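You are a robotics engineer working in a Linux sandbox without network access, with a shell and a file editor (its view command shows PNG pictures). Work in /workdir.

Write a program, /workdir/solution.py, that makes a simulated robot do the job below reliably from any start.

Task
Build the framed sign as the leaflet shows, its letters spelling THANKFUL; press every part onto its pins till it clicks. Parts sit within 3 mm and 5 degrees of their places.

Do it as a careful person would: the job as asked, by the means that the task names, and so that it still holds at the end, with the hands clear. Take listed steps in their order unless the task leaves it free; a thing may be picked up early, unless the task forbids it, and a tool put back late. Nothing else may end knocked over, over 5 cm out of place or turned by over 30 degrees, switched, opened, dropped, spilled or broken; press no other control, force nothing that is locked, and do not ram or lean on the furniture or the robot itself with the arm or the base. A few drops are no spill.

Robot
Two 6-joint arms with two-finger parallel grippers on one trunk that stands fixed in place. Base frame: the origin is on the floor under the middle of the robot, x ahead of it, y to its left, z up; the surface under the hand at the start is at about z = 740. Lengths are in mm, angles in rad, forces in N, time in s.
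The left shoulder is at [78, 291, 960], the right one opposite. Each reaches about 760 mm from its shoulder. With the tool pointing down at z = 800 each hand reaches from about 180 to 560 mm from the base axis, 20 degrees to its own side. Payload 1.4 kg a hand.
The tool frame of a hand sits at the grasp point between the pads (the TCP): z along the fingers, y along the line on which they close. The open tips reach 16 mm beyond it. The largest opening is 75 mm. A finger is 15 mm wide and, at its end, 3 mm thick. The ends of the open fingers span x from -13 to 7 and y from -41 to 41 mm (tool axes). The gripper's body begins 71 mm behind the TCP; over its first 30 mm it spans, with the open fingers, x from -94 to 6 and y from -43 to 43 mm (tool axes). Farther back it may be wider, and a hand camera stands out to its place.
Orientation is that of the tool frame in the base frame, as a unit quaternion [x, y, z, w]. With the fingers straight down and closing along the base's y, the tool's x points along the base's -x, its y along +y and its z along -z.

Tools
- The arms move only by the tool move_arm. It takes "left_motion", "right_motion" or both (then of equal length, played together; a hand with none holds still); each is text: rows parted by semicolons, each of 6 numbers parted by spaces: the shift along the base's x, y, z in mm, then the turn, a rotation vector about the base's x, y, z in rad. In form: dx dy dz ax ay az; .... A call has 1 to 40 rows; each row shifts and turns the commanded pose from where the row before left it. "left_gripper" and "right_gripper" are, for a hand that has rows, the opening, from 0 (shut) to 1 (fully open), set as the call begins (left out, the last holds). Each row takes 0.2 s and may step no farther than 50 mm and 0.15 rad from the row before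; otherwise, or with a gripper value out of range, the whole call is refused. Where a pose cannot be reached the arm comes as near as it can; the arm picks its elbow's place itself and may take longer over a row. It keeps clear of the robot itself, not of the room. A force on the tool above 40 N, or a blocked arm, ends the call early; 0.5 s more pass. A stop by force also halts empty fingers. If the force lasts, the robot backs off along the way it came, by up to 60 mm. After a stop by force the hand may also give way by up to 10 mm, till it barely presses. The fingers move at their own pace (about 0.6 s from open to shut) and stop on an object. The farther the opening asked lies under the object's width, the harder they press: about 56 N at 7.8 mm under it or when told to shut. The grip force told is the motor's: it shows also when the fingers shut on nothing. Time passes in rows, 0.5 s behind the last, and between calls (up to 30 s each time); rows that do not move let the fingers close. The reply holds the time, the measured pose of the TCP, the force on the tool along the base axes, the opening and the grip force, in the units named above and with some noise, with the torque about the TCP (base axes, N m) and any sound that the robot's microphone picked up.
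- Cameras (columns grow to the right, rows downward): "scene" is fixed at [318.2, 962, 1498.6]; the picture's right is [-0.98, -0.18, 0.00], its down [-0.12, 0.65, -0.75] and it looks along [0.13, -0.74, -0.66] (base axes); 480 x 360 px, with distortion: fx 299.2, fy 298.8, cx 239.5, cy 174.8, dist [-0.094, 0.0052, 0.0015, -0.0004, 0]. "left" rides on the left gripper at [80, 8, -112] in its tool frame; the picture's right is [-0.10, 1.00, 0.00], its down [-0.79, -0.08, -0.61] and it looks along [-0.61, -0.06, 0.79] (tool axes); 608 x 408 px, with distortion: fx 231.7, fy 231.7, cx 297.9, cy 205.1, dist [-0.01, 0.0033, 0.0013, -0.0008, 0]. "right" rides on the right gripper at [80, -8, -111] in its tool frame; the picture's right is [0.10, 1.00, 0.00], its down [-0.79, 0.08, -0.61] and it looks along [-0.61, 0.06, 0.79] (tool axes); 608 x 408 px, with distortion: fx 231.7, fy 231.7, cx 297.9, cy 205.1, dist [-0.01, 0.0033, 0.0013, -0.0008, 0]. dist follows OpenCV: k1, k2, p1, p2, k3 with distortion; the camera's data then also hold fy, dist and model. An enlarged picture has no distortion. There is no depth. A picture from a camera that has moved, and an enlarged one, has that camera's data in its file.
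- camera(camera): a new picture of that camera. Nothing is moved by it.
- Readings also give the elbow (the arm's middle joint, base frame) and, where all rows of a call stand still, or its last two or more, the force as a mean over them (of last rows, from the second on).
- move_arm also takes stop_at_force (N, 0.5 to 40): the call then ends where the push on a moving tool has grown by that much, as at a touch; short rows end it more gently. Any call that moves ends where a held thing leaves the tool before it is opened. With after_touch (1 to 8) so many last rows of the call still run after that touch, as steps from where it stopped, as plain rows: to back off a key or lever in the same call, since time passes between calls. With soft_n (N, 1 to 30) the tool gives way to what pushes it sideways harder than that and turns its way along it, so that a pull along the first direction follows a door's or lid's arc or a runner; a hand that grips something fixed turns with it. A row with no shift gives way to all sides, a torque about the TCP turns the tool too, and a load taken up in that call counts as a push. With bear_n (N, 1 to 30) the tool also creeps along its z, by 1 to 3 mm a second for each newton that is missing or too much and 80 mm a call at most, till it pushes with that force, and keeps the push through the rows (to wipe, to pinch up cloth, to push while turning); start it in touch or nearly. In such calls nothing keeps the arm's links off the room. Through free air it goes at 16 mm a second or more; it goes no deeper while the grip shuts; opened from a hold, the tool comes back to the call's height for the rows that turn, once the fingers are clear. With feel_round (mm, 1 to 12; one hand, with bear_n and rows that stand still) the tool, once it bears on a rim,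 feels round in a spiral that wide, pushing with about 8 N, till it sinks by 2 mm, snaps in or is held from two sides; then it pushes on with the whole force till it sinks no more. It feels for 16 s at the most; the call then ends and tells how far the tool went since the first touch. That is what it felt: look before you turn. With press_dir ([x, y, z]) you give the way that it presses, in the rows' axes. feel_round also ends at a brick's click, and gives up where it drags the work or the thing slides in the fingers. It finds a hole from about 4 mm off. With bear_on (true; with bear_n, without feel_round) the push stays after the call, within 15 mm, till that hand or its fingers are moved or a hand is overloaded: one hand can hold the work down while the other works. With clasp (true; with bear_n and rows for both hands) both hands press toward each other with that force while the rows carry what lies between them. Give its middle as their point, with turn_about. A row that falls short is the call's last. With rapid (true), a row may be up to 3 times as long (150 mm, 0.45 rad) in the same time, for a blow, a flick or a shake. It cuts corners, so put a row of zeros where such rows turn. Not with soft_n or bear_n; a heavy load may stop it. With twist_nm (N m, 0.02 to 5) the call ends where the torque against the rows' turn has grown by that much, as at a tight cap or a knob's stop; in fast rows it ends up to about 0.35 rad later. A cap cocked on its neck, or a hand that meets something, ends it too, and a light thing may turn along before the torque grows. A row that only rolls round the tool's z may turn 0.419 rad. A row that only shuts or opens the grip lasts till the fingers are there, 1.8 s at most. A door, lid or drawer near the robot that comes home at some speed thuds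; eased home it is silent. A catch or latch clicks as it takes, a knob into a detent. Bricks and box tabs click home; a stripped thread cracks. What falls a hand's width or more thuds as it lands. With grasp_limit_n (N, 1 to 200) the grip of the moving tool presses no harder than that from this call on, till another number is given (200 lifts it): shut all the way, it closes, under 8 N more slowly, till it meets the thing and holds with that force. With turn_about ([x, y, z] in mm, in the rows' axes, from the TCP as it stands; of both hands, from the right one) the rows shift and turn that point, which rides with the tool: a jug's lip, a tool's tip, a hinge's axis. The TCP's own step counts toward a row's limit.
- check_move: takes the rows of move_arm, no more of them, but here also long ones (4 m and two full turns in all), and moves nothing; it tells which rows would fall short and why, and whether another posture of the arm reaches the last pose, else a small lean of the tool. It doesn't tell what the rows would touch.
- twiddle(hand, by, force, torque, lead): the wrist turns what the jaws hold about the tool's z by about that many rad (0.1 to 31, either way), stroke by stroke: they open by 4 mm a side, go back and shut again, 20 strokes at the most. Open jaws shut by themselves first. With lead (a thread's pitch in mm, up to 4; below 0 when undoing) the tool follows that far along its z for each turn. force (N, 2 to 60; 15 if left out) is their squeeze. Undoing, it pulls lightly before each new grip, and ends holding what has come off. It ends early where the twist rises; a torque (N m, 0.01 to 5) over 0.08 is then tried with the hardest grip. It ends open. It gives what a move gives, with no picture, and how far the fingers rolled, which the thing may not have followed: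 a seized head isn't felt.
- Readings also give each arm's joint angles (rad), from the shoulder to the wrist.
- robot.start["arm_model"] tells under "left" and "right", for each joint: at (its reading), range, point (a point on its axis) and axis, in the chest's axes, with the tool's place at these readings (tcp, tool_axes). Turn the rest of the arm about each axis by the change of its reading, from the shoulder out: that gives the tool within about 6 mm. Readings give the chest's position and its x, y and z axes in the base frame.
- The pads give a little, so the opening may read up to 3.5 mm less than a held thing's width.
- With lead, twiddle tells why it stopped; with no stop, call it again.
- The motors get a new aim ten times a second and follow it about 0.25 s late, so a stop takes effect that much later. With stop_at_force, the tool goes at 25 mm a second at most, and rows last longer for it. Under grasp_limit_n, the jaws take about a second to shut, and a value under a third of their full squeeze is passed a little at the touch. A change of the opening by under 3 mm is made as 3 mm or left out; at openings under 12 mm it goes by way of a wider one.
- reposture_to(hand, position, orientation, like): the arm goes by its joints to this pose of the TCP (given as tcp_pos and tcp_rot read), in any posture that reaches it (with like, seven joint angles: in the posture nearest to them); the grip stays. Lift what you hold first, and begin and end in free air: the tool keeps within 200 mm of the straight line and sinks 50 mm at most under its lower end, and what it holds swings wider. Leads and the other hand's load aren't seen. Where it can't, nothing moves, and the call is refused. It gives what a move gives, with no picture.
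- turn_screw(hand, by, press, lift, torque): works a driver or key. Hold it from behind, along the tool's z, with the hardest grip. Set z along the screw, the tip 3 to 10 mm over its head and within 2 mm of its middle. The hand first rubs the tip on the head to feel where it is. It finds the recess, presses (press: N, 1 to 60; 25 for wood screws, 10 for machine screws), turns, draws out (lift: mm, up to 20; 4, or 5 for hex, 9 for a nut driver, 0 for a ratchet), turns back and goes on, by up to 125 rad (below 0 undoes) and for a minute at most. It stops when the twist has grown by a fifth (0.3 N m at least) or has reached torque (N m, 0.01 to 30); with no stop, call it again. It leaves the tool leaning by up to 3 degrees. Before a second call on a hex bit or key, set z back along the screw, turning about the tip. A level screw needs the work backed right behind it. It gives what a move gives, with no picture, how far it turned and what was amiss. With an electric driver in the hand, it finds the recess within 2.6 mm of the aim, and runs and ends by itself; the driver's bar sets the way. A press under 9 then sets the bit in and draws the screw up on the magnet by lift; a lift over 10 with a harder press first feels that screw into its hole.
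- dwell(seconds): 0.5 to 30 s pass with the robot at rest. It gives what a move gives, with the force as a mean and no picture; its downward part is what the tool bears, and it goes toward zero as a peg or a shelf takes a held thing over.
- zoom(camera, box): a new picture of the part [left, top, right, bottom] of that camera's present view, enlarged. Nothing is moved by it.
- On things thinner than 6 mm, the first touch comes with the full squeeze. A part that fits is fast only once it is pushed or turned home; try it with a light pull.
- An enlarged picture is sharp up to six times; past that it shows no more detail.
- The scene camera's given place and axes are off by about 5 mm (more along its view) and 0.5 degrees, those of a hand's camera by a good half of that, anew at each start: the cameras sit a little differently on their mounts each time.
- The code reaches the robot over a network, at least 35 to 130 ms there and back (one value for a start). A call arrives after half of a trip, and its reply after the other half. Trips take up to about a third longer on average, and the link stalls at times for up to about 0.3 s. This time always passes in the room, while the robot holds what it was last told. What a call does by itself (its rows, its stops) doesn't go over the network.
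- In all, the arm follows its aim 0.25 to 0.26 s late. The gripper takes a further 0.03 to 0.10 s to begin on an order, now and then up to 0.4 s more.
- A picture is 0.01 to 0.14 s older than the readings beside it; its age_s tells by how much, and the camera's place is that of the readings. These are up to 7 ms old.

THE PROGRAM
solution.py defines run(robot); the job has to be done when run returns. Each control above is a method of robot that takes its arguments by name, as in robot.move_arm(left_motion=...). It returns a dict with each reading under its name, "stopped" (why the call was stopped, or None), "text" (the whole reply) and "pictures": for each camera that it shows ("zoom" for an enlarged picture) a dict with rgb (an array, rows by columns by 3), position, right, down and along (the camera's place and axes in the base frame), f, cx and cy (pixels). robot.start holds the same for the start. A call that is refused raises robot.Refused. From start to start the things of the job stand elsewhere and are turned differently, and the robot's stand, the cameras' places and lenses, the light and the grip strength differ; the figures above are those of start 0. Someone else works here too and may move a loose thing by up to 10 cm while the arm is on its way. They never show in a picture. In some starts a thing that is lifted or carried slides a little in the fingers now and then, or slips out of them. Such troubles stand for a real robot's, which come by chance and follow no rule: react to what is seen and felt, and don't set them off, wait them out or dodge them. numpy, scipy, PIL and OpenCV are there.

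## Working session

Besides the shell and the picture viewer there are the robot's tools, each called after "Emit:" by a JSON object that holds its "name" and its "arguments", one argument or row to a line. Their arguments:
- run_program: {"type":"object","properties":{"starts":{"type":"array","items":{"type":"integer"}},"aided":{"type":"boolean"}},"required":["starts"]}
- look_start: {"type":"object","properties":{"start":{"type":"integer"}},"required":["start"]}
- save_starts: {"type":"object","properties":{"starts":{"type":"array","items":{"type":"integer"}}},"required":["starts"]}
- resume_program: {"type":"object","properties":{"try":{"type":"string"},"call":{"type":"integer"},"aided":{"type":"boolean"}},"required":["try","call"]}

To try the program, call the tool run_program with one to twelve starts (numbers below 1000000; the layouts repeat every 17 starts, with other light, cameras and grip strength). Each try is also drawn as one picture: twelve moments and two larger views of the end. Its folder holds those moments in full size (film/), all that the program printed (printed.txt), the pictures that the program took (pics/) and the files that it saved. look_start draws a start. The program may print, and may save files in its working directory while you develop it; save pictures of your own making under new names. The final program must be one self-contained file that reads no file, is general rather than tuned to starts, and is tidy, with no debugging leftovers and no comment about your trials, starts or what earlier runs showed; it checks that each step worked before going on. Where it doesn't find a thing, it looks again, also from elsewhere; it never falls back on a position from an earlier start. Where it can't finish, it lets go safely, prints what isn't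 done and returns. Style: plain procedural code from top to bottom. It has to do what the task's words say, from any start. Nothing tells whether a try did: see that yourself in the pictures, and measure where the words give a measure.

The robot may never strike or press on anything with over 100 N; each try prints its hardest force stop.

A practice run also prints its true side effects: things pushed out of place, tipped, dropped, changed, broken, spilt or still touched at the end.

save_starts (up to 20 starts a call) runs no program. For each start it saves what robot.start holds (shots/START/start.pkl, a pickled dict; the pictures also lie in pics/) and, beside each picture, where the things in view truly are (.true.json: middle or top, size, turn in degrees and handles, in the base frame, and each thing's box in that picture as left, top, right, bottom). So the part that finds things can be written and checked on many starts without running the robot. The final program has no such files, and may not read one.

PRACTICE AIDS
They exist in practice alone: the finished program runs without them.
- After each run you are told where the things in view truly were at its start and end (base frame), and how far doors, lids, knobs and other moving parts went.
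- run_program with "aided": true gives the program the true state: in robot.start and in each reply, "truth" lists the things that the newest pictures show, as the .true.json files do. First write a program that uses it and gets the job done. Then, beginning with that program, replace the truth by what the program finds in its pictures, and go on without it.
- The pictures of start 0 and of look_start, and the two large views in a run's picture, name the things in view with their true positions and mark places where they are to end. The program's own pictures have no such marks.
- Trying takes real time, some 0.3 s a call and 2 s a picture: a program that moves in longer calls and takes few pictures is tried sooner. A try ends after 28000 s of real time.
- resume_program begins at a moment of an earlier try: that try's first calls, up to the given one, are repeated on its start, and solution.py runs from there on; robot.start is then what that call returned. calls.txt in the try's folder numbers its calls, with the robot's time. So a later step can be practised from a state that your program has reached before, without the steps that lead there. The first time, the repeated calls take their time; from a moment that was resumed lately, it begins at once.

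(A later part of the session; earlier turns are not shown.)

```bash
cd /workdir; cat src/a_geo.py src/b_kit.py src/c_arm.py src/d_fit.py
```

```text
from itertools import product

import cv2
import numpy as np
from scipy.optimize import least_squares
from scipy.spatial.transform import Rotation

TABLE = 740.0
HANDS = ('left', 'right')
EYE = np.eye(4)
QUARTER = np.pi / 2


# ---------------------------------------------------------------- poses

def turn(v):
    return Rotation.from_rotvec(v).as_matrix()


def turn_of(R):
    return Rotation.from_matrix(R).as_rotvec()


def about(axis, angle):
    """Rotation matrices about the x, y or z axis (0, 1, 2) for any array of angles."""
    c, s = np.cos(angle), np.sin(angle)
    R = np.zeros(np.shape(angle) + (3, 3))
    i, j = (axis + 1) % 3, (axis + 2) % 3
    R[..., axis, axis], R[..., i, i], R[..., j, j], R[..., j, i], R[..., i, j] = 1, c, c, s, -s
    return R


def pose(R, p):
    T = np.zeros(np.broadcast_shapes(np.shape(R)[:-2], np.shape(p)[:-1]) + (4, 4))
    T[..., :3, :3], T[..., :3, 3], T[..., 3, 3] = R, p, 1
    return T


def inv(T):
    R = np.swapaxes(T[..., :3, :3], -1, -2)
    return pose(R, -(R @ T[..., :3, 3:])[..., 0])


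def flat(x, y, yaw=0.0, z=TABLE):
    return pose(about(2, yaw), np.stack(np.broadcast_arrays(x, y, z), -1))


def yaw_of(T):
    return np.arctan2(T[..., 1, 0], T[..., 0, 0])


def levelled(T, z=TABLE):
    return flat(T[0, 3], T[1, 3], yaw_of(T), z)


def raised(T, dz):
    return flat(0, 0, 0, dz) @ T


def place(T, P):
    """The points P, given in the frame T, in the frame that T is given in."""
    P = np.asarray(P, float)
    if P.ndim == 1:
        return T[..., :3, :3] @ P + T[..., :3, 3]
    return P @ np.swapaxes(T[..., :3, :3], -1, -2) + T[..., None, :3, 3]


def moved(T, d, pivot):
    """T shifted by d[:3] and turned by the rotation vector d[3:] about the pivot."""
    R = turn(d[3:])
    return pose(R, pivot + d[:3] - R @ pivot) @ T


def offset(A, B):
    """Shift and rotation vector that lead from the pose A to the pose B."""
    return np.r_[B[:3, 3] - A[:3, 3], turn_of(B[:3, :3] @ A[:3, :3].T)]


def blend(A, B, s):
    return moved(A, offset(A, B) * s, A[:3, 3])


def wrap(a):
    return (a + np.pi) % (2 * np.pi) - np.pi


def norm(v):
    return np.linalg.norm(v, axis=-1)


def downward(p, yaw=0.0, tilt=0.0, roll=0.0):
    """Tool pose at p, rolled about its own axis, with the fingers leaning from straight down toward yaw."""
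    return pose(about(2, yaw) @ about(1, -tilt) @ about(2, roll) @ np.diag([-1.0, 1, -1]), p)


# ---------------------------------------------------------------- the kit
# Each part is an outline with a height, holes (x, y, radius) and pins (x, y, radius, height), in mm.

def rect(a, b):
    return [(-a / 2, -b / 2), (a / 2, -b / 2), (a / 2, b / 2), (-a / 2, b / 2)]


def paired(items):
    return [(s * item[0],) + item[1:] for item in items for s in (-1, 1)]


def along(loop, step):
    """Points about step mm apart round the outline."""
    closed = np.vstack([loop, loop[:1]])
    length = np.r_[0, np.cumsum(norm(np.diff(closed, axis=0)))]
    return np.stack([np.interp(np.arange(0, length[-1], step), length, column) for column in closed.T], 1)


def make_shape(loops, height, holes=(), pins=()):
    loops = [np.array(loop, float) for loop in loops]
    low, high = loops[0].min(0), loops[0].max(0)
    inside = np.zeros(((high - low + 24) * 4).astype(int)[::-1], np.uint8)
    cv2.fillPoly(inside, [np.round((loop - low + 12) * 64).astype(np.int32) for loop in loops], 1, shift=4)
    depth = (cv2.distanceTransform(inside, cv2.DIST_L2, 5) - cv2.distanceTransform(1 - inside, cv2.DIST_L2, 5)) / 4
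    holes, pins = np.array(holes, float).reshape(-1, 3), np.array(pins, float).reshape(-1, 4)
    top = height + max(pins[:, 3], default=0)
    box = np.array([(x, y, z) for z in (0, top) for x, y in rect(*(high - low)) + (low + high) / 2])
    filled = np.argwhere(inside)[:, ::-1] / 4 + low - 12
    cloud = np.vstack([along(loops[0], 8), np.argwhere(inside[::48, ::48])[:, ::-1] * 12 + low - 12])
    return dict(loops=loops, h=height, top=top, holes=holes, pins=pins, low=low, high=high, depth=depth, box=box,
                radius=norm(loops[0]).max(), centre=filled.mean(0), cloud=np.c_[cloud, np.full(len(cloud), 2)])


def depth_in(shape, xy):
    """How deep the points lie inside the outline; negative outside, down to about -12."""
    ij = np.round((xy - shape['low'] + 12) * 4).astype(int)
    rows, columns = shape['depth'].shape
    return shape['depth'][np.clip(ij[..., 1], 0, rows - 1), np.clip(ij[..., 0], 0, columns - 1)]


WORD = 'THANKFUL'
ARC = np.linspace(0, np.pi, 13)
LETTER_OUTLINES = {
    'T': [[(-4.5, -22), (4.5, -22), (4.5, 13), (16.5, 13), (16.5, 22), (-16.5, 22), (-16.5, 13), (-4.5, 13)]],
    'H': [[(-16.5, -22), (-7.5, -22), (-7.5, -4.5), (7.5, -4.5), (7.5, -22), (16.5, -22), (16.5, 22), (7.5, 22),
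           (7.5, 4.5), (-7.5, 4.5), (-7.5, 22), (-16.5, 22)]],
    'A': [[(-17.5, -22), (-7.9, -22), (-5.9, -14), (5.9, -14), (7.9, -22), (17.5, -22), (5.6, 22), (-5.6, 22)],
          [(-3.9, -6), (0, 10), (3.9, -6)]],
    'N': [[(-16.5, -22), (-7.5, -22), (-7.5, 4.1), (7.7, -22), (16.5, -22), (16.5, 22), (7.5, 22), (7.5, -4.1),
           (-7.7, 22), (-16.5, 22)]],
    'K': [[(-16, -22), (-7, -22), (-7, -9.2), (-2.5, -3.2), (6.5, -22), (16.4, -22), (3.5, 5), (16, 22), (5, 22),
           (-7, 5.9), (-7, 22), (-16, 22)]],
    'F': [[(-16.5, -22), (-7.5, -22), (-7.5, -5.5), (11.5, -5.5), (11.5, 3.5), (-7.5, 3.5), (-7.5, 13), (16.5, 13),
           (16.5, 22), (-16.5, 22)]],
    'U': [[(-16.5, 22), *zip(-16.5 * np.cos(ARC), -5.5 - 16.5 * np.sin(ARC)), (16.5, 22), (7.5, 22),
           *zip(7.5 * np.cos(ARC), -5.5 - 7.5 * np.sin(ARC)), (-7.5, 22)]],
    'L': [[(-16.5, -22), (16.5, -22), (16.5, -13), (-7.5, -13), (-7.5, 22), (-16.5, 22)]]}
LETTER_HOLES = {'T': [(0, 16.5), (0, -16.5)], 'H': [(-12, 15), (12, -15)], 'A': [(0, 16.3), (0, -10)],
                'N': [(-12, 15), (12, -15)], 'K': [(-11.5, 15), (-11.5, -15)], 'F': [(10, 17.5), (-12, -15)],
                'U': [(-12, 14), (12, 14)], 'L': [(-12, 15), (10, -17.5)]}
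LETTER_AT = {letter: (i - 3.5) * 38 for i, letter in enumerate(WORD)}
SPRIG = np.array([
    (-50.7, 8.0), (-46.0, 3.2), (-39.7, -0.6), (-34.4, -2.6), (-29.3, -3.3), (-23.8, -2.7), (-18.8, -1.0),
    (-18.2, -2.0), (-23.6, -5.1), (-28.8, -9.4), (-32.7, -14.5), (-26.7, -15.4), (-19.4, -14.9), (-12.9, -13.1),
    (-6.9, -9.5), (-1.7, -3.6), (7.0, -4.5), (7.2, -5.2), (2.3, -9.2), (-2.0, -14.8), (-4.7, -21.0), (2.6, -20.4),
    (10.1, -17.9), (15.5, -14.1), (18.9, -10.0), (21.0, -5.9), (29.7, -6.7), (29.9, -7.6), (25.9, -11.4),
    (22.9, -15.8), (21.2, -20.0), (27.6, -19.0), (33.9, -16.2), (38.1, -12.4), (40.9, -8.0), (46.3, -8.6),
    (48.1, -7.8), (48.9, -5.8), (47.9, -4.0), (46.6, -3.4), (26.6, -1.0), (24.7, 4.8), (21.2, 9.7), (16.6, 13.2),
    (10.6, 15.9), (5.2, 17.0), (6.3, 11.5), (9.1, 5.4), (12.5, 1.0), (12.0, 0.5), (3.5, 1.3), (1.7, 6.5),
    (-1.7, 11.4), (-6.4, 15.0), (-13.0, 17.9), (-19.7, 19.0), (-18.5, 14.2), (-15.4, 8.4), (-11.8, 3.9),
    (-12.3, 3.3), (-18.2, 4.1), (-22.9, 7.9), (-27.8, 10.3), (-33.4, 11.5), (-39.5, 11.3), (-45.9, 10.0)])
HEART_SIDE = [(21.1 * np.sin(t) ** 3, 3.3 + 1.32 * (13 * np.cos(t) - 5 * np.cos(2 * t) - 2 * np.cos(3 * t) - np.cos(4 * t)))
              for t in np.radians(np.arange(150, 29, -12))]
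HEART = [(0, -18.2), *HEART_SIDE, (0, 11.5), *[(-x, y) for x, y in HEART_SIDE[::-1]]]

SHAPES = {
    'board': make_shape([rect(360, 210)], 10, pins=paired([
        (120, 94, 3, 11.5), (120, -94, 3, 11.5), (169, 75, 3, 11.5), (169, -75, 3, 11.5),
        (120, 69.33, 3, 8.5), (135, 12, 3, 8.5), (147, -70.33, 3, 8.5)])),
    'top plank': make_shape([rect(314, 54.4)], 9.6, paired([(120, 14, 3.35)]), paired([(10, 6, 1.8, 7.5)])),
    'bottom plank': make_shape([rect(314, 54.4)], 9.6, paired([(147, -15, 3.35)]),
                               paired([(115, 5.1, 1.8, 7.5), (67.85, 6.95, 1.8, 7.5)])),
    'word plank': make_shape([rect(314, 54.3)], 17.6, pins=[(LETTER_AT[letter] + x, y, 1.8, 7.5)
                                                            for letter in WORD for x, y in LETTER_HOLES[letter]]),
    'long rail': make_shape([rect(314, 21.8)], 24.9, paired([(120, 0, 3.4)])),
    'short rail': make_shape([rect(210, 21.8)], 24.9, paired([(75, 0, 3.4)])),
    'left sprig': make_shape([SPRIG], 9.9, [(-30.7, 4, 2.2), (16.4, 5.8, 2.2)]),
    'right sprig': make_shape([SPRIG[::-1] * (-1, 1)], 9.9, [(30.7, 4, 2.2), (-16.4, 5.8, 2.2)]),
    'heart': make_shape([HEART], 9.8, paired([(10, 6.25, 2.2)])),
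    **{letter: make_shape(LETTER_OUTLINES[letter], 10.8, [(x, y, 2.2) for x, y in LETTER_HOLES[letter]])
       for letter in WORD}}
# Parts that fit either way round, and parts that look the same upside down, though they do not click then.
REVERSIBLE = ('long rail', 'short rail', 'H', 'N')
TURNED_OVER = {kind: pose(about(1, np.pi), (0, 0, SHAPES[kind]['h']))
               for kind in ('long rail', 'short rail', 'T', 'A', 'U', 'heart')}

# The leaflet's steps: each part with its place on the board (x, y, turn, height of its underside).
STEPS = [
    [('top plank', flat(0, 55.33, 0, 10)), ('bottom plank', flat(0, -55.33, 0, 10))],
    [('word plank', flat(0, 0, 0, 10))],
    [('long rail', flat(0, 94, 0, 10)), ('long rail', flat(0, -94, 0, 10))],
    [('short rail', flat(-169, 0, np.pi / 2, 10)), ('short rail', flat(169, 0, np.pi / 2, 10))],
    [(letter, flat(LETTER_AT[letter], 0, 0, 27.8)) for letter in WORD[:4]],
    [(letter, flat(LETTER_AT[letter], 0, 0, 27.8)) for letter in WORD[4:]],
    [('left sprig', flat(-84.3, -54.2, 0, 19.8)), ('right sprig', flat(84.3, -54.2, 0, 19.8))],
    [('heart', flat(0, 55.08, 0, 19.8))]]
SEATS = [seat for step in STEPS for seat in step]
KIT = ['board'] + [kind for kind, _ in SEATS]


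# ---------------------------------------------------------------- arm model

BASE = {'left': np.array([60.0, 300, 960]), 'right': np.array([60.0, -300, 960])}
UPPER, FORE, WRIST, SHOULDER = 264.0, np.array([245.0, 0, 60]), 74.0, 20.0
HAND = np.array([44.0, 0, 166.3])
TOOL_AXES = np.array([[0.0, 0, 1], [0, 1, 0], [-1, 0, 0]])
STRAIGHT = np.arctan2(FORE[2], FORE[0])
JOINT_LOW = np.array([-2.0, -1.2, STRAIGHT, -1.53, -1.53, -2.055])
JOINT_HIGH = np.array([2.0, 2.0, 2.9, 1.53, 1.53, 2.055])
# Spread of the arm's errors: joint offsets, joint sag, base pose, tool pose.
ERROR_SPREAD = np.array([.01, .03, .03, .07, .04, .07, 0, .02, .02, .02, .02, .01,
                         20, 20, 15, .015, .02, .005, 1, 1, 1, .006, .006, .006])

robot = None
arms = {}


def chain(hand, q):
    """Tool pose at the joint angles q, and the tool's lever about each joint under gravity."""
    R1 = about(2, q[..., 0])
    R2 = R1 @ about(1, q[..., 1])
    R3 = R2 @ about(1, q[..., 2] - np.pi / 2)
    R4 = R3 @ about(1, q[..., 3])
    R5 = R4 @ about(2, q[..., 4])
    R = R5 @ about(0, q[..., 5]) @ TOOL_AXES
    p2 = BASE[hand] + SHOULDER * R1[..., 0]
    p3 = p2 + UPPER * R2[..., 2]
    p4 = p3 + R3 @ FORE
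    p5 = p4 + WRIST * R4[..., 0]
    p = p5 + R @ HAND
    axes = np.stack([R1[..., 2], R1[..., 1], R1[..., 1], R1[..., 1], R4[..., 2], R5[..., 0]], -2)
    lever = np.cross(axes, p[..., None, :] - np.stack([p2, p2, p3, p4, p5, p5], -2))[..., 2]
    return pose(R, p), lever / 300


def joints(hand, T):
    """Joint angles for the tool pose T, and how many mm the arm could still stretch."""
    w = place(T, -HAND) - BASE[hand]
    q1 = np.arctan2(w[..., 1], w[..., 0])
    M = about(2, -q1) @ T[..., :3, :3] @ TOOL_AXES.T
    pitch = np.arctan2(-M[..., 2, 0], M[..., 0, 0])
    pitch = np.where(pitch < -1.5, pitch + 2 * np.pi, pitch)
    r = norm(w[..., :2]) - SHOULDER - WRIST * np.cos(pitch)
    z = w[..., 2] + WRIST * np.sin(pitch)
    fore, span = norm(FORE), np.hypot(r, z)
    bend = np.arccos(np.clip((span ** 2 - UPPER ** 2 - fore ** 2) / (2 * UPPER * fore), -1, 1))
    q2 = np.arctan2(r, z) - np.arctan2(fore * np.sin(bend), UPPER + fore * np.cos(bend))
    q3 = bend + STRAIGHT
    q = [q1, q2, q3, pitch - q2 - q3 + np.pi / 2, np.arcsin(np.clip(M[..., 1, 0], -1, 1)),
         np.arctan2(-M[..., 1, 2], M[..., 1, 1])]
    return np.stack(q, -1), UPPER + fore - span


def true_pose(hand, read, x=None):
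    """Where the tool truly is when its pose is read as given; x holds the arm's errors."""
    x = arms[hand]['error'] if x is None else x
    q = joints(hand, read)[0]
    nominal, lever = chain(hand, q)
    T = chain(hand, q + x[:6] + x[6:12] * lever)[0] @ inv(nominal) @ read
    return moved(T, x[12:18], BASE[hand]) @ pose(turn(x[21:]), x[18:21])


def read_pose(hand, T):
    """The pose to command so that the tool truly comes to T."""
    read = T
    for _ in range(4):
        read = read @ inv(true_pose(hand, read)) @ T
        R = read[..., :3, :3]
        read = pose(1.5 * R - .5 * R @ np.swapaxes(R, -1, -2) @ R, read[..., :3, 3])
    return read


# ---------------------------------------------------------------- fitting shapes to pictures
# A picture holds its pixels, focal length f, centre c, camera pose T and a mask of the gripper.

OUTLINE, CREASE, FOOT, UPRIGHT, HOLE, PIN = range(6)
EDGE_WEIGHT = np.array([1, .7, .3, .5, 1, .8])


def project(picture, X):
    Y = place(inv(picture['T']), X)
    return picture['c'] + picture['f'] * Y[..., :2] / np.maximum(Y[..., 2:], 1), Y[..., 2]


def in_view(picture, X, border=4):
    uv, depth = project(picture, X)
    rows, columns = picture['mask'].shape
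    ok = (depth > 20) & (uv > border).all(-1) & (uv[..., 0] < columns - border - 1) & (uv[..., 1] < rows - border - 1)
    ok[ok] = ~picture['mask'][uv[ok][:, 1].astype(int), uv[ok][:, 0].astype(int)]
    return ok


def hidden(shape, eye, P, margin):
    """Which of the points P the shape hides from the eye, all in the shape's frame."""
    ray = eye - P
    rise = np.where(np.abs(ray[:, 2]) < 1e-3, 1e-3, ray[:, 2])
    near, far = np.sort(np.clip(np.array([-P[:, 2], shape['h'] - P[:, 2]]) / rise, 0, 1), 0)
    t = near[:, None] + np.minimum(far - near, 70 / norm(ray))[:, None] * np.linspace(0, 1, 12)
    out = (depth_in(shape, P[:, None, :2] + t[..., None] * ray[:, None, :2]).max(1) > -margin) & (far - near > 1e-3)
    if len(shape['pins']) and eye[2] > shape['top']:
        to_pin = shape['pins'][None, :, :2] - P[:, None, :2]
        t = (to_pin * ray[:, None, :2]).sum(2) / ((ray[:, :2] ** 2).sum(1)[:, None] + 1e-9)
        t = np.clip(t, ((shape['h'] - P[:, 2]) / rise)[:, None],
                    (shape['h'] + shape['pins'][:, 3] - P[:, 2:]) / rise[:, None])
        crossing = norm(to_pin - t[..., None] * ray[:, None, :2]) < shape['pins'][:, 2] + .3
        out |= (crossing & (t > 0) & (norm(to_pin) > shape['pins'][:, 2] + .1)).any(1)
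    return out


def edges(shape, eye, step):
    """Rows of point, tangent and kind along the shape's edges that face the eye."""
    rows, height = [], shape['h']
    top, foot = (height, 0) if eye[2] > height / 2 else (0, height)

    def add(xy, z, tangent, kind):
        row = np.empty((len(xy), 7))
        row[:, :2], row[:, 2], row[:, 3:6], row[:, 6] = xy, z, tangent, kind
        rows.append(row)

    for loop in shape['loops']:
        side = np.roll(loop, -1, 0) - loop
        length = norm(side)
        tangent = np.c_[side / length[:, None], np.zeros(len(loop))]
        before = np.roll(tangent, 1, 0)
        facing = (eye[0] - loop[:, 0]) * tangent[:, 1] > (eye[1] - loop[:, 1]) * tangent[:, 0]
        sharp = (tangent * before).sum(1) < .8
        starts = np.r_[0, np.cumsum(length)]
        way = np.arange(step / 2, starts[-1], step)
        i = np.searchsorted(starts, way) - 1
        way -= starts[i]
        keep = ~(sharp[i] & (way < .5) | np.roll(sharp, -1)[i] & (length[i] - way < .5))
        i, way = i[keep], way[keep]
        xy = loop[i] + tangent[i, :2] * way[:, None]
        add(xy, top, tangent[i], np.where(facing[i], CREASE, OUTLINE))
        add(xy[facing[i]], foot, tangent[i][facing[i]], FOOT)
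        corners = loop[sharp & (np.cross(before, tangent)[:, 2] > 0) & (facing != np.roll(facing, 1))]
        z = np.arange(step / 2 + .5, height - .5, step)
        add(np.repeat(corners, len(z), 0), np.tile(z, len(corners)), (0, 0, 1), UPRIGHT)
    angle = np.arange(16) * np.pi / 8
    for x, y, radius in shape['holes']:
        add((x, y) + radius * np.c_[np.cos(angle), np.sin(angle)], top,
            np.c_[np.sin(angle), -np.cos(angle), 0 * angle], HOLE)
    if len(shape['pins']) and top:
        pins = np.repeat(shape['pins'], 12, 0)
        angle = np.tile([-1.57] * 4 + [1.57] * 4 + [-.8, -.27, .27, .8], len(shape['pins']))
        angle += np.arctan2(eye[1] - pins[:, 1], eye[0] - pins[:, 0])
        up = np.tile([.12, .28, .44, .6] * 2 + [0] * 4, len(shape['pins']))
        add(pins[:, :2] + pins[:, 2:3] * np.c_[np.cos(angle), np.sin(angle)], height + up * pins[:, 3],
            np.where(up[:, None] > 0, (0, 0, 1), np.c_[-np.sin(angle), np.cos(angle), 0 * angle]), PIN)
    return np.vstack(rows)


def solid(items, others=()):
    """Model of a rigid group of (kind, pose) items: gives the edge samples that a picture shows of it."""
    def model(T, picture, spacing=7.0):
        eye = picture['T'][:3, 3]
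        group = [(SHAPES[kind], T @ Ti) for kind, Ti in items]
        rows = [np.empty((0, 8))]
        shown = []
        for i, (shape, W) in enumerate(group + [(SHAPES[kind], W) for kind, W in others]):
            uv, depth = project(picture, place(W, shape['box']))
            low, high = uv.min(0) - 6, uv.max(0) + 6
            if depth.max() < 20 or (high < 0).any() or (low > picture['mask'].shape[::-1]).any():
                continue
            shown.append((i, shape, inv(W), low, high))
            if i < len(group):
                local = place(inv(W), eye)
                distance = norm(local - np.r_[np.clip(local[:2], shape['low'], shape['high']), shape['h']])
                E = edges(shape, local, np.clip(spacing * distance / picture['f'], .8, 6))
                rows.append(np.c_[place(W, E[:, :3]), E[:, 3:6] @ W[:3, :3].T, E[:, 6], np.full(len(E), i)])
        S = np.vstack(rows)
        S = S[in_view(picture, S[:, :3])]
        uv, keep = project(picture, S[:, :3])[0], np.ones(len(S), bool)
        for i, shape, back, low, high in shown:
            k = keep & (uv > low).all(1) & (uv < high).all(1)
            if k.any():
                keep[k] = ~hidden(shape, place(back, eye), place(back, S[k, :3]), -.35 if i < len(group) else 1)
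        return S[keep]
    return model


def profiles(picture, S, reach, pivot):
    """Edge strength across each sample, how many pixels it moves across with the pose, and whether it lies in glare."""
    X = S[:, :3]
    uv, depth = project(picture, X)
    tangent = project(picture, X + .1 * S[:, 3:6])[0] - uv
    tangent /= norm(tangent)[:, None] + 1e-9
    normal = np.c_[-tangent[:, 1], tangent[:, 0]]
    line = uv[:, None] + np.arange(-reach - 1, reach + 2)[:, None] * normal[:, None]
    colour = sum(cv2.remap(picture['pixels'], (line + k * tangent[:, None]).astype(np.float32), None,
                           cv2.INTER_LINEAR, borderMode=cv2.BORDER_REPLICATE) for k in (-1.5, 0, 1.5)) / 3
    change = colour[:, 2:] - colour[:, :-2]
    light = change.mean(2, keepdims=True)
    strength = np.sqrt(light[..., 0] ** 2 + 3 * ((change - light) ** 2).sum(2))
    strength /= 10 * np.sqrt(colour.mean((1, 2)))[:, None] + 20
    slope = np.c_[normal, -((uv - picture['c']) * normal).sum(1) / picture['f']] * (picture['f'] / depth)[:, None]
    slope = slope @ picture['T'][:3, :3].T
    burnt = colour[:, reach - 1:reach + 4].min((1, 2)) > 246
    return strength, np.c_[slope, np.cross(X - pivot, slope)], burnt


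def nearest_edge(strength, expected, width):
    """Offset in pixels of the edge found near each expected offset, and how clear it is (0 to 1)."""
    reach, row = strength.shape[1] // 2, np.arange(len(strength))
    middle = strength[:, 1:-1]
    peak = np.where((middle >= strength[:, :-2]) & (middle > strength[:, 2:]), middle, 0)
    i = (peak / (peak + .1) * np.exp(-.5 * ((np.arange(1 - reach, reach) - expected[:, None]) / width) ** 2)).argmax(1)
    a, b, c = strength[row, i], strength[row, i + 1], strength[row, i + 2]
    return (i + 1 - reach + np.clip(.5 * (a - c) / np.minimum(a - 2 * b + c, -1e-6), -.5, .5),
            np.clip((peak[row, i] - .025) / .08, 0, 1))


def search(model, T, spread, pictures, pivot):
    """Random search, coarse to fine, for the change of pose that lays most samples on edges."""
    rng, strengths, slopes = np.random.default_rng(0), [], []
    for picture in pictures:
        S = model(T, picture, 10.0)
        if len(S):
            S = S[rng.permutation(len(S))[:400 // len(pictures)]]
            sway = norm(profiles(picture, S, 1, pivot)[1] * spread)
            reach = int(np.clip(2.5 * np.percentile(sway, 90) + 4, 6, 120))
            strength, J, _ = profiles(picture, S, reach, pivot)
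            strength = np.maximum(strength - .02, 0)
            strengths.append(np.pad(strength / (strength + .1), ((0, 0), (120 - reach, 120 - reach))))
            slopes.append(J)
    if not slopes:
        return np.zeros(6)
    strength, J = np.vstack(strengths).astype(np.float32), np.vstack(slopes)
    blur = max(np.sqrt(((J * spread) ** 2).sum(1).mean()) / 5, 1)
    tries = np.vstack([np.zeros(6), rng.normal(size=(2500, 6)) * spread * 1.2])
    while True:
        soft = cv2.GaussianBlur(cv2.dilate(strength, np.ones((1, 2 * int(blur / 2) + 1))), (0, 1), blur * .7)
        hits = soft[np.arange(len(J)), np.clip(tries @ J.T + 120.5, 0, 240).astype(int)].mean(1)
        best = tries[np.argsort(.002 * ((tries / spread) ** 2).sum(1) - hits)[:60]]
        if blur < .9:
            return best[0]
        scatter = np.linalg.inv(J.T @ J / len(J) / (blur * .45) ** 2 + np.diag(4 / spread ** 2))
        parents = best[rng.integers(0, 60, 1200) // rng.integers(1, 4, 1200)]
        tries = np.vstack([best, parents + rng.normal(size=(1200, 6)) @ np.linalg.cholesky(scatter).T])
        blur *= .72


def fit(model, guess, spread, pictures, pivot=None):
    """Pose near the guess at which the model lies on the pictures' edges, and how well it does."""
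    spread = np.array(spread, float)
    pivot = guess[:3, 3] if pivot is None else np.asarray(pivot, float)
    d = search(model, guess, spread, pictures, pivot)
    for width in (2.5, 1.5, 1.2):
        seen = [(picture, model(moved(guess, d, pivot), picture)) for picture in pictures]
        seen = [(S, *profiles(picture, S, 8, pivot + d[:3])) for picture, S in seen if len(S)]
        if sum(len(view[0]) for view in seen) < 20:
            return dict(T=guess, score=0.0, marks=0.0, marked=0, good=0, count=0)
        S, strength, J, burnt = (np.concatenate(column) for column in zip(*seen))
        kind, step = S[:, 6].astype(int), np.zeros(6)
        for _ in range(5):
            found, clear = nearest_edge(strength, J @ step, width * 1.3)
            miss = found - J @ step
            weighted = (J * (clear * EDGE_WEIGHT[kind] / (1 + (2 * miss / width) ** 2) ** 2)[:, None]).T / 1.5 ** 2
            information = weighted @ J
            step += np.linalg.solve(information + np.diag(spread ** -2), weighted @ miss - (d + step) / spread ** 2)
        d = np.r_[d[:3] + step[:3], turn_of(turn(step[3:]) @ turn(d[3:]))]
    found, clear = nearest_edge(strength, J @ step, 1.5)
    good = (np.abs(found - J @ step) < 1.2) & (clear > .2)
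    marks = kind >= HOLE
    return dict(T=moved(guess, d, pivot), pivot=pivot + d[:3], information=information, count=len(good),
                good=good.sum(), score=np.average(good, weights=EDGE_WEIGHT[kind] * np.where(burnt, .2, 1)),
                marks=(good * clear)[marks].mean() if marks.any() else 0.0, marked=marks.sum(),
                error=np.sqrt(np.diag(np.linalg.inv(information + np.diag(spread ** -2)))))
```

```bash
cd /workdir; cat src/e_move.py src/f_see.py
```

```text
# ---------------------------------------------------------------- moving

# One finger's silhouette (x, y outward from its pad, z in the tool frame), and convex bodies around the gripper.
TIP = 16.0
FINGER_EDGE = np.array([(7.8, 27.9, -62.8), (6.6, 7.6, -11.2), (6.5, 2.95, 15.6), (7.2, 1.75, 15.35), (5.95, 0, 16.2),
                        (-4.75, 0, 16.1), (-28.9, 0, -12)])
FINGER_BODIES = [np.vstack([FINGER_EDGE[1:], (-4.75, 3, 15.6), (6.6, 0, -11.2), (-24, 5, -11.2)]),
                 np.array([(6.6, 7.6, -11.2), (6.6, 0, -11.2), (-28.9, 0, -12), (-24, 5, -11.2), (7.8, 28.5, -62),
                           (7.8, 0, -62), (-72, 0, -62), (-40, 24, -62), (7.8, 16, -100)])]
HOUSING = np.array([(x, y, z) for x in (-94, 9) for y in (-47, 47) for z in (-62, -122)], float)
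FULL_GAP = 75.0
# Nearer than this to full stretch, the arm takes its own friction for a push and may snap its elbow through.
LEAST_SLACK = 4.5

heard = []


def listen(reply):
    heard.extend(line for line in reply['text'].split('\n') if line.startswith('heard'))
    return reply


def take_readings(reply):
    for hand, arm in arms.items():
        arm['read'] = pose(Rotation.from_quat(reply[hand + '_tcp_rot']).as_matrix(), reply[hand + '_tcp_pos'])
        arm['gap'], arm['force'] = reply[hand + '_finger_gap'], np.array(reply[hand + '_force'])
    return reply


def tool_pose(hand):
    return true_pose(hand, arms[hand]['read'])


def margin(hand, T):
    """How far, roughly in mm, the arm stays from the limits of its reach and joints at the true poses T."""
    error = arms[hand]['error']
    q, slack = joints(hand, moved(T, -error[12:18], BASE[hand]))
    shift = error[:6] + .5 * error[6:12]
    room = np.minimum(q - JOINT_LOW - np.maximum(shift, 0), JOINT_HIGH - q + np.minimum(shift, 0))
    room[..., 2] = JOINT_HIGH[2] - q[..., 2]
    return np.minimum(slack - LEAST_SLACK, 150 * room.min(-1))


def short_of_stretch(hand, poses):
    """The poses to command, drawn in where they would straighten the elbow."""
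    poses = np.array(poses)
    for _ in range(3):
        q, slack = joints(hand, poses)
        poses[:, :2, 3] -= np.maximum(LEAST_SLACK - slack, 0)[:, None] * np.c_[np.cos(q[:, 0]), np.sin(q[:, 0])]
    return poses


def play(paths, **options):
    """Play each hand's poses, as they are to be read, one a row. The reply of a call that ended early has 'short' set."""
    for first in range(0, max(map(len, paths.values())), 40):
        chunks = {hand: [arms[hand]['command'], *short_of_stretch(hand, poses[first:first + 40])]
                  for hand, poses in paths.items()}
        rows = {hand + '_motion': ';'.join(' '.join('%.5f' % v for v in offset(a, b)) for a, b in zip(chunk, chunk[1:]))
                for hand, chunk in chunks.items()}
        reply = take_readings(listen(robot.move_arm(**rows, **options)))
        reply['short'] = bool(reply['stopped']) or 'out of reach' in reply['text']
        for hand, chunk in chunks.items():
            arms[hand]['command'] = arms[hand]['read'] if reply['short'] else chunk[-1]
        if reply['short']:
            break
    return reply


def send(hand, poses, gap=None, **options):
    if gap is not None:
        options[hand + '_gripper'] = float(np.clip(gap / FULL_GAP, 0, 1))
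    return play({hand: poses}, **options)


def in_rows(poses, step):
    """The dense path cut into rows of at most step mm, which ease in and out."""
    poses = np.array(poses)
    spin = turn_of(poses[1:, :3, :3] @ np.swapaxes(poses[:-1, :3, :3], 1, 2))
    length = np.r_[0, np.cumsum(np.maximum(norm(np.diff(poses[:, :3, 3], axis=0)), 330 * norm(spin)) + 1e-9)]
    count = int(length[-1] / step) + 1
    sizes = np.ones(count) if count < 3 else np.r_[.5, np.ones(count - 1), .5]
    at = np.interp(np.cumsum(sizes) / sizes.sum() * length[-1], length, np.arange(len(poses)))
    index = np.minimum(at.astype(int), len(poses) - 2)
    return [blend(poses[i], poses[i + 1], s - i) for i, s in zip(index, at)]


def go_straight(hand, T, step=15.0, **options):
    return send(hand, in_rows([arms[hand]['command'], read_pose(hand, T)], step), **options)


def set_gap(hand, gap, **options):
    return send(hand, [arms[hand]['command']] * 3, gap, **options)


def pulled_in(hand, poses, spare=LEAST_SLACK):
    """The poses, with those too near the arm's limits drawn toward its shoulder."""
    for _ in range(60):
        bad = (margin(hand, poses) < 0) | (joints(hand, moved(poses, -arms[hand]['error'][12:18], BASE[hand]))[1] < spare)
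        if not bad.any():
            break
        inward = BASE[hand][:2] - poses[bad, :2, 3]
        poses[bad, :2, 3] += 2 * inward / norm(inward)[:, None]
    return poses


def swing(hand, A, B, count=40):
    """Path from A to B round the arm's base, turning the tool the way that its wrist can follow."""
    qa, qb = joints(hand, A)[0], joints(hand, B)[0]
    spin = qb[0] - qa[0] - (qb[5] - qa[5])
    spin += wrap(np.arctan2(B[1, 1], B[0, 1]) - np.arctan2(A[1, 1], A[0, 1]) - spin)
    s = np.linspace(0, 1, count)
    R = about(2, s * spin) @ turn(s[:, None] * turn_of(about(2, -spin) @ B[:3, :3] @ A[:3, :3].T)) @ A[:3, :3]
    if np.abs(np.diff(joints(hand, pose(R, A[:3, 3] + np.outer(s, B[:3, 3] - A[:3, 3])))[0][:, 5])).max() > 1 \
            or min(-A[2, 2], -B[2, 2]) < np.cos(.75):
        R = chain(hand, qa + np.outer(s, qb - qa))[0][:, :3, :3]
    a, b = A[:3, 3] - BASE[hand], B[:3, 3] - BASE[hand]
    angle = np.interp(s, (0, 1), (np.arctan2(a[1], a[0]), np.arctan2(b[1], b[0])))
    radius = np.interp(s, (0, 1), (norm(a[:2]), norm(b[:2])))
    poses = pose(R, BASE[hand] + np.c_[radius * np.cos(angle), radius * np.sin(angle), a[2] + s * (b[2] - a[2])])
    poses[1:-1] = pulled_in(hand, poses[1:-1], np.minimum(6 + 60 * np.minimum(s, 1 - s), 16)[1:-1])
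    return poses


def travel(hand, T, load=None, **options):
    """Up, across and down to the true pose T; the load's points keep clear of the parts, the stand and the leaflet."""
    start = true_pose(hand, arms[hand]['command'])
    points = np.array([(0, 0, TIP)]) if load is None else load
    above = [raised(W, max(TABLE + 58 - place(W, points)[:, 2].mean(), TABLE + 45 - place(W, BODY_CLOUD)[:, 2].min(), 0))
             for W in (start, T)]
    path = swing(hand, *(pulled_in(hand, W[None].copy())[0] if W[2, 3] > E[2, 3] else E for W, E in zip(above, (start, T))))
    if load is not None:
        X = place(path, load)
        path[:, 0, 3] += np.clip(np.where(np.abs(X[..., 1]) < 460, 180 - X[..., 0], 0).max(1), 0, None)
        path[:, 0, 3] -= np.clip(np.where(np.abs(X[..., 1]) < 330, X[..., 0] - 675, 0).max(1), 0, None)
    rows = in_rows([arms[hand]['command'], *read_pose(hand, np.array([*path, T]))], 38 if load is None else 28)
    reply = send(hand, rows + rows[-1:] * (2 if margin(hand, T) > 10 else 4), **options)
    if not reply['short'] and norm(offset(arms[hand]['read'], arms[hand]['command'])[:3]) > 12:
        arms[hand]['command'] = arms[hand]['read']
    return reply


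def hover(hand, T, height):
    """A pose above T from which the camera's pictures can be trusted."""
    return pulled_in(hand, raised(T, height)[None], 13)[0]


def around_base(hand, radius, bearing, z, tilt=0.0, roll=0.0):
    """A tool pose in polar terms about the hand's shoulder; bearings grow toward the robot's middle."""
    side = 1 if hand == 'right' else -1
    xy = BASE[hand][:2] + radius * np.array([np.cos(bearing), side * np.sin(bearing)])
    return downward(np.r_[xy, z], side * bearing, tilt, side * roll)


def park(hand):
    if not arms[hand]['stays']:
        travel(hand, around_base(hand, 240, -.9, 950))
        arms[hand]['stays'] = True


def bring(hand, T, **options):
    """Travel to T with the other arm out of the way; after meeting something, once more from higher up."""
    park(HANDS[hand == 'left'])
    arms[hand]['stays'] = False
    stopped = travel(hand, T, **options)['stopped']
    if stopped and 'held thing' not in stopped:
        go_straight(hand, hover(hand, tool_pose(hand), 60))
        travel(hand, T, **options)

# ---------------------------------------------------------------- cameras and their calibration

parts = []
sightings = []
MAP_LOW, MAP_STEP = np.array([100.0, -900]), 5.0
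table_seen = np.zeros((360, 180), np.int8)


def camera_pose(data):
    u, _, v = np.linalg.svd(np.array([data['right'], data['down'], data['along']]).T)
    return pose(u @ v, data['position'])


def hull_mask(picture, bodies, grow):
    mask = np.zeros(picture['pixels'].shape[:2], np.uint8)
    for X in bodies:
        uv, depth = project(picture, X)
        if depth.min() > 5:
            outline = cv2.convexHull(np.round(np.clip(uv, -2e4, 2e4)).astype(np.int32))
            cv2.fillPoly(mask, [outline], 1)
            cv2.polylines(mask, [outline], True, 1, int(2 * grow) + 1)
    return mask > 0


def aim(picture):
    """Set the picture's camera pose and gripper mask from the present calibration."""
    hand = picture['hand']
    picture['T'] = arms[hand]['mount']
    fingers = [body * (1, s, 1) + (0, s * picture['gap'] / 2, 0) for body in FINGER_BODIES for s in (-1, 1)]
    picture['mask'] = hull_mask(picture, fingers + [HOUSING], 2 + picture['f'] / 170)
    picture['tool'] = true_pose(hand, picture['read'])
    picture['T'] = picture['tool'] @ arms[hand]['mount']
    return picture


def shoot(hand, points=None, border=8):
    """A picture of the whole view, or enlarged so that it just holds the given points."""
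    arm = arms[hand]
    size, low, high = arm['size'], np.zeros(2), arm['size']
    if points is not None:
        uv = project(dict(arm['lens'], T=tool_pose(hand) @ arm['mount']), points)[0]
        low, high = np.clip(uv.min(0) - border, 0, size), np.clip(uv.max(0) + border, 0, size)
    half = size / 2 * np.clip(((high - low) / size).max(), 1 / 6, 1)
    middle = np.clip((low + high) / 2, half, size - half)
    box = [int(round(v)) for v in (*(middle - half), *(middle + half))]
    data = listen(robot.zoom(camera=hand, box=box))['pictures']['zoom']
    camera = camera_pose(data)
    arm['shots'] += 1
    if arm['shots'] < 25:
        arm['told mount'] = blend(arm['told mount'], inv(arm['read']) @ camera, 1 / arm['shots'])
    return aim(dict(hand=hand, pixels=data['rgb'].astype(np.float32), f=data['f'], c=np.array([data['cx'], data['cy']]),
                    read=camera @ inv(arm['told mount']), gap=arm['gap']))


def fingers_model(T, picture, spacing=7.0):
    rows = []
    for s in (-1, 1):
        line = place(T, FINGER_EDGE * (1, s, 1) + (0, s * picture['gap'] / 2, 0))
        for a, b in zip(line, line[1:]):
            count = max(int(norm(b - a) * picture['f'] / 150 / spacing), 2)
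            rows.append(np.c_[a + np.outer(np.arange(count) + .5, b - a) / count,
                              np.tile((b - a) / norm(b - a), (count, 1)), np.zeros((count, 2))])
    S = np.vstack(rows)
    return S[in_view(picture, S[:, :3])]


def calibrate_mount(hand):
    """Find how the camera truly sits, from how it sees the open fingers."""
    arm = arms[hand]
    corners = np.array([(x, y, z) for x, z in ((14, 24), (-12, -16)) for y in (-50, 50)], float)
    picture = shoot(hand, place(tool_pose(hand), corners))
    picture.update(T=arm['mount'], mask=np.zeros_like(picture['mask']))
    ray = -arm['mount'][:3, 3] / norm(arm['mount'][:3, 3])
    found = max((fit(fingers_model, pose(np.eye(3), ray * depth), [2.5, 2.5, 2.5, .005, .005, .005], [picture],
                     arm['mount'][:3, 3]) for depth in (-6, 0, 6)), key=lambda f: f['score'])
    found = fit(fingers_model, found['T'], [1, 1, 1, .002, .002, .002], [picture], np.zeros(3))
    if found['score'] > .75:
        arm['mount'] = inv(found['T']) @ arm['mount']
    return found['score'] > .75


def blueness(picture):
    """How blue each pixel is next to the table: 0 on the table, about -0.4 on grey and white things."""
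    smooth = cv2.GaussianBlur(picture['pixels'], (0, 0), .6 + picture['f'] / 2000) + 3
    blue = np.log(smooth[..., 2] / smooth[..., 0])
    arm = arms[picture['hand']]
    if 'table blue' not in arm:
        arm['table blue'] = np.median(blue[blue > np.percentile(blue, 92) - .12])
    return blue - arm['table blue']


def on_plane(picture, uv, T):
    """Where the pixels' rays meet the xy plane of the frame T, in that frame."""
    camera = inv(T) @ picture['T']
    rays = np.c_[(uv - picture['c']) / picture['f'], np.ones(len(uv))] @ camera[:3, :3].T
    return camera[:2, 3] + rays[:, :2] * (camera[2, 3] / np.maximum(-rays[:, 2:], .05))


def note_sighting(part, found, picture):
    """Keep a fit of a part that lies flat on the table as evidence for the arm's calibration."""
    lever = np.eye(6)
    lever[:3, 3:] = np.cross(np.eye(3), found['pivot'] - picture['T'][:3, 3]).T
    play = lever @ np.diag(np.square([.4, .4, .4, .002, .002, .003])) @ lever.T
    covariance = np.linalg.inv(found['information'] + np.diag([1e-4] * 3 + [1] * 3)) + play
    sightings.append(dict(hand=picture['hand'], read=picture['read'], part=part,
                          seen=inv(picture['tool']) @ found['T'], pivot=place(inv(found['T']), found['pivot']),
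                          weight=np.linalg.cholesky(np.linalg.inv(covariance)).T))


def calibrate_arms():
    """Adjust both arms' errors and the parts' places so that all sightings agree."""
    seen = [part for part in parts if any(s['part'] is part for s in sightings)]
    which = np.array([[s['part'] is part for part in seen].index(True) for s in sightings])
    hands, read, relative, pivot, weight = (np.array([s[key] for s in sightings])
                                            for key in ('hand', 'read', 'seen', 'pivot', 'weight'))
    usual = {hand: np.array([around_base(hand, 380, b, 850) for b in (-.5, .5)]) for hand in HANDS}
    count = len(ERROR_SPREAD)

    def misfit(x):
        T, lying = np.empty_like(read), flat(*x[2 * count:].reshape(-1, 3).T)[which]
        priors = [x[:2 * count]]
        for hand, error in zip(HANDS, x[:2 * count].reshape(2, -1) * ERROR_SPREAD):
            mine = hands == hand
            true = true_pose(hand, np.concatenate([usual[hand], read[mine]]), error)
            T[mine] = true[2:] @ relative[mine]
            priors.append((true[:2, :3, 3] - usual[hand][:, :3, 3]).mean(0) / 4)
        miss = np.c_[((T - lying) @ np.c_[pivot, np.ones(len(T))][..., None])[:, :3, 0],
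                     turn_of(T[:, :3, :3] @ np.swapaxes(lying[:, :3, :3], 1, 2))]
        return (weight @ miss[..., None])[..., 0], np.concatenate(priors)

    def residuals(x, trust):
        miss, priors = misfit(x)
        return np.r_[(miss * trust).ravel(), priors]

    x = np.concatenate([arms[hand]['error'] / np.maximum(ERROR_SPREAD, 1e-9) for hand in HANDS]
                       + [[*part['T'][:2, 3], yaw_of(part['T'])] for part in seen])
    trust = np.ones((len(sightings), 1))
    for _ in range(3):
        x = least_squares(residuals, x, args=(trust,), max_nfev=2, method='trf', x_scale='jac').x
        trust = 1 / np.sqrt(1 + (norm(misfit(x)[0])[:, None] / 4) ** 2)
    for hand, error in zip(HANDS, x[:2 * count].reshape(2, -1) * ERROR_SPREAD):
        arms[hand]['error'] = error
    for part, lying in zip(seen, x[2 * count:].reshape(-1, 3)):
        part['T'] = flat(*lying)
    return norm(misfit(x)[0])


def viewpoints(hand, target, distance):
    """Tool poses from which the hand's camera sees the target clear of the fingers, best first."""
    to_target = target[:2] - BASE[hand][:2]
    heading, steep, far, tilt = (g.ravel() for g in np.meshgrid(
        np.arctan2(to_target[1], to_target[0]) + np.linspace(-1.8, 1.8, 13), np.radians([82, 72, 62, 53, 45, 38, 32]),
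        distance * np.array([.85, 1, 1.2, 1.5, 1.9, 2.4]), [-.15, 0, .15, .3, .5, .7]))
    T = downward(np.zeros(3), heading, tilt)
    ray = np.c_[np.cos(heading) * np.cos(steep), np.sin(heading) * np.cos(steep), -np.sin(steep)]
    T[:, :3, 3] = target - far[:, None] * ray - T[:, :3, :3] @ arms[hand]['mount'][:3, 3]
    above_axis = np.arccos(arms[hand]['mount'][2, 2]) + tilt - (np.pi / 2 - steep)
    good = (above_axis > .24) & (above_axis < .5) & (T[:, 2, 3] > TABLE + 85) & (margin(hand, T) > 10) \
        & (T[:, 0, 3] > 215) & (T[:, 0, 3] < 600)
    cost = 1.5 * np.abs(np.log(far / distance)) + 3 * (1 - np.sin(steep)) + .1 * np.abs(joints(hand, T)[0][:, 5])
    return T[good][np.argsort(cost[good])]


def another_view(views, used):
    """The first of the views whose camera looks from clearly elsewhere than in those used."""
    for T in views:
        if all(norm(offset(T, U) * (1, 1, 1, 200, 200, 200)) > 130 for U in used):
            used.append(T)
            return T


def nearer_hand(xy):
    return 'left' if xy[1] > 0 else 'right'
```

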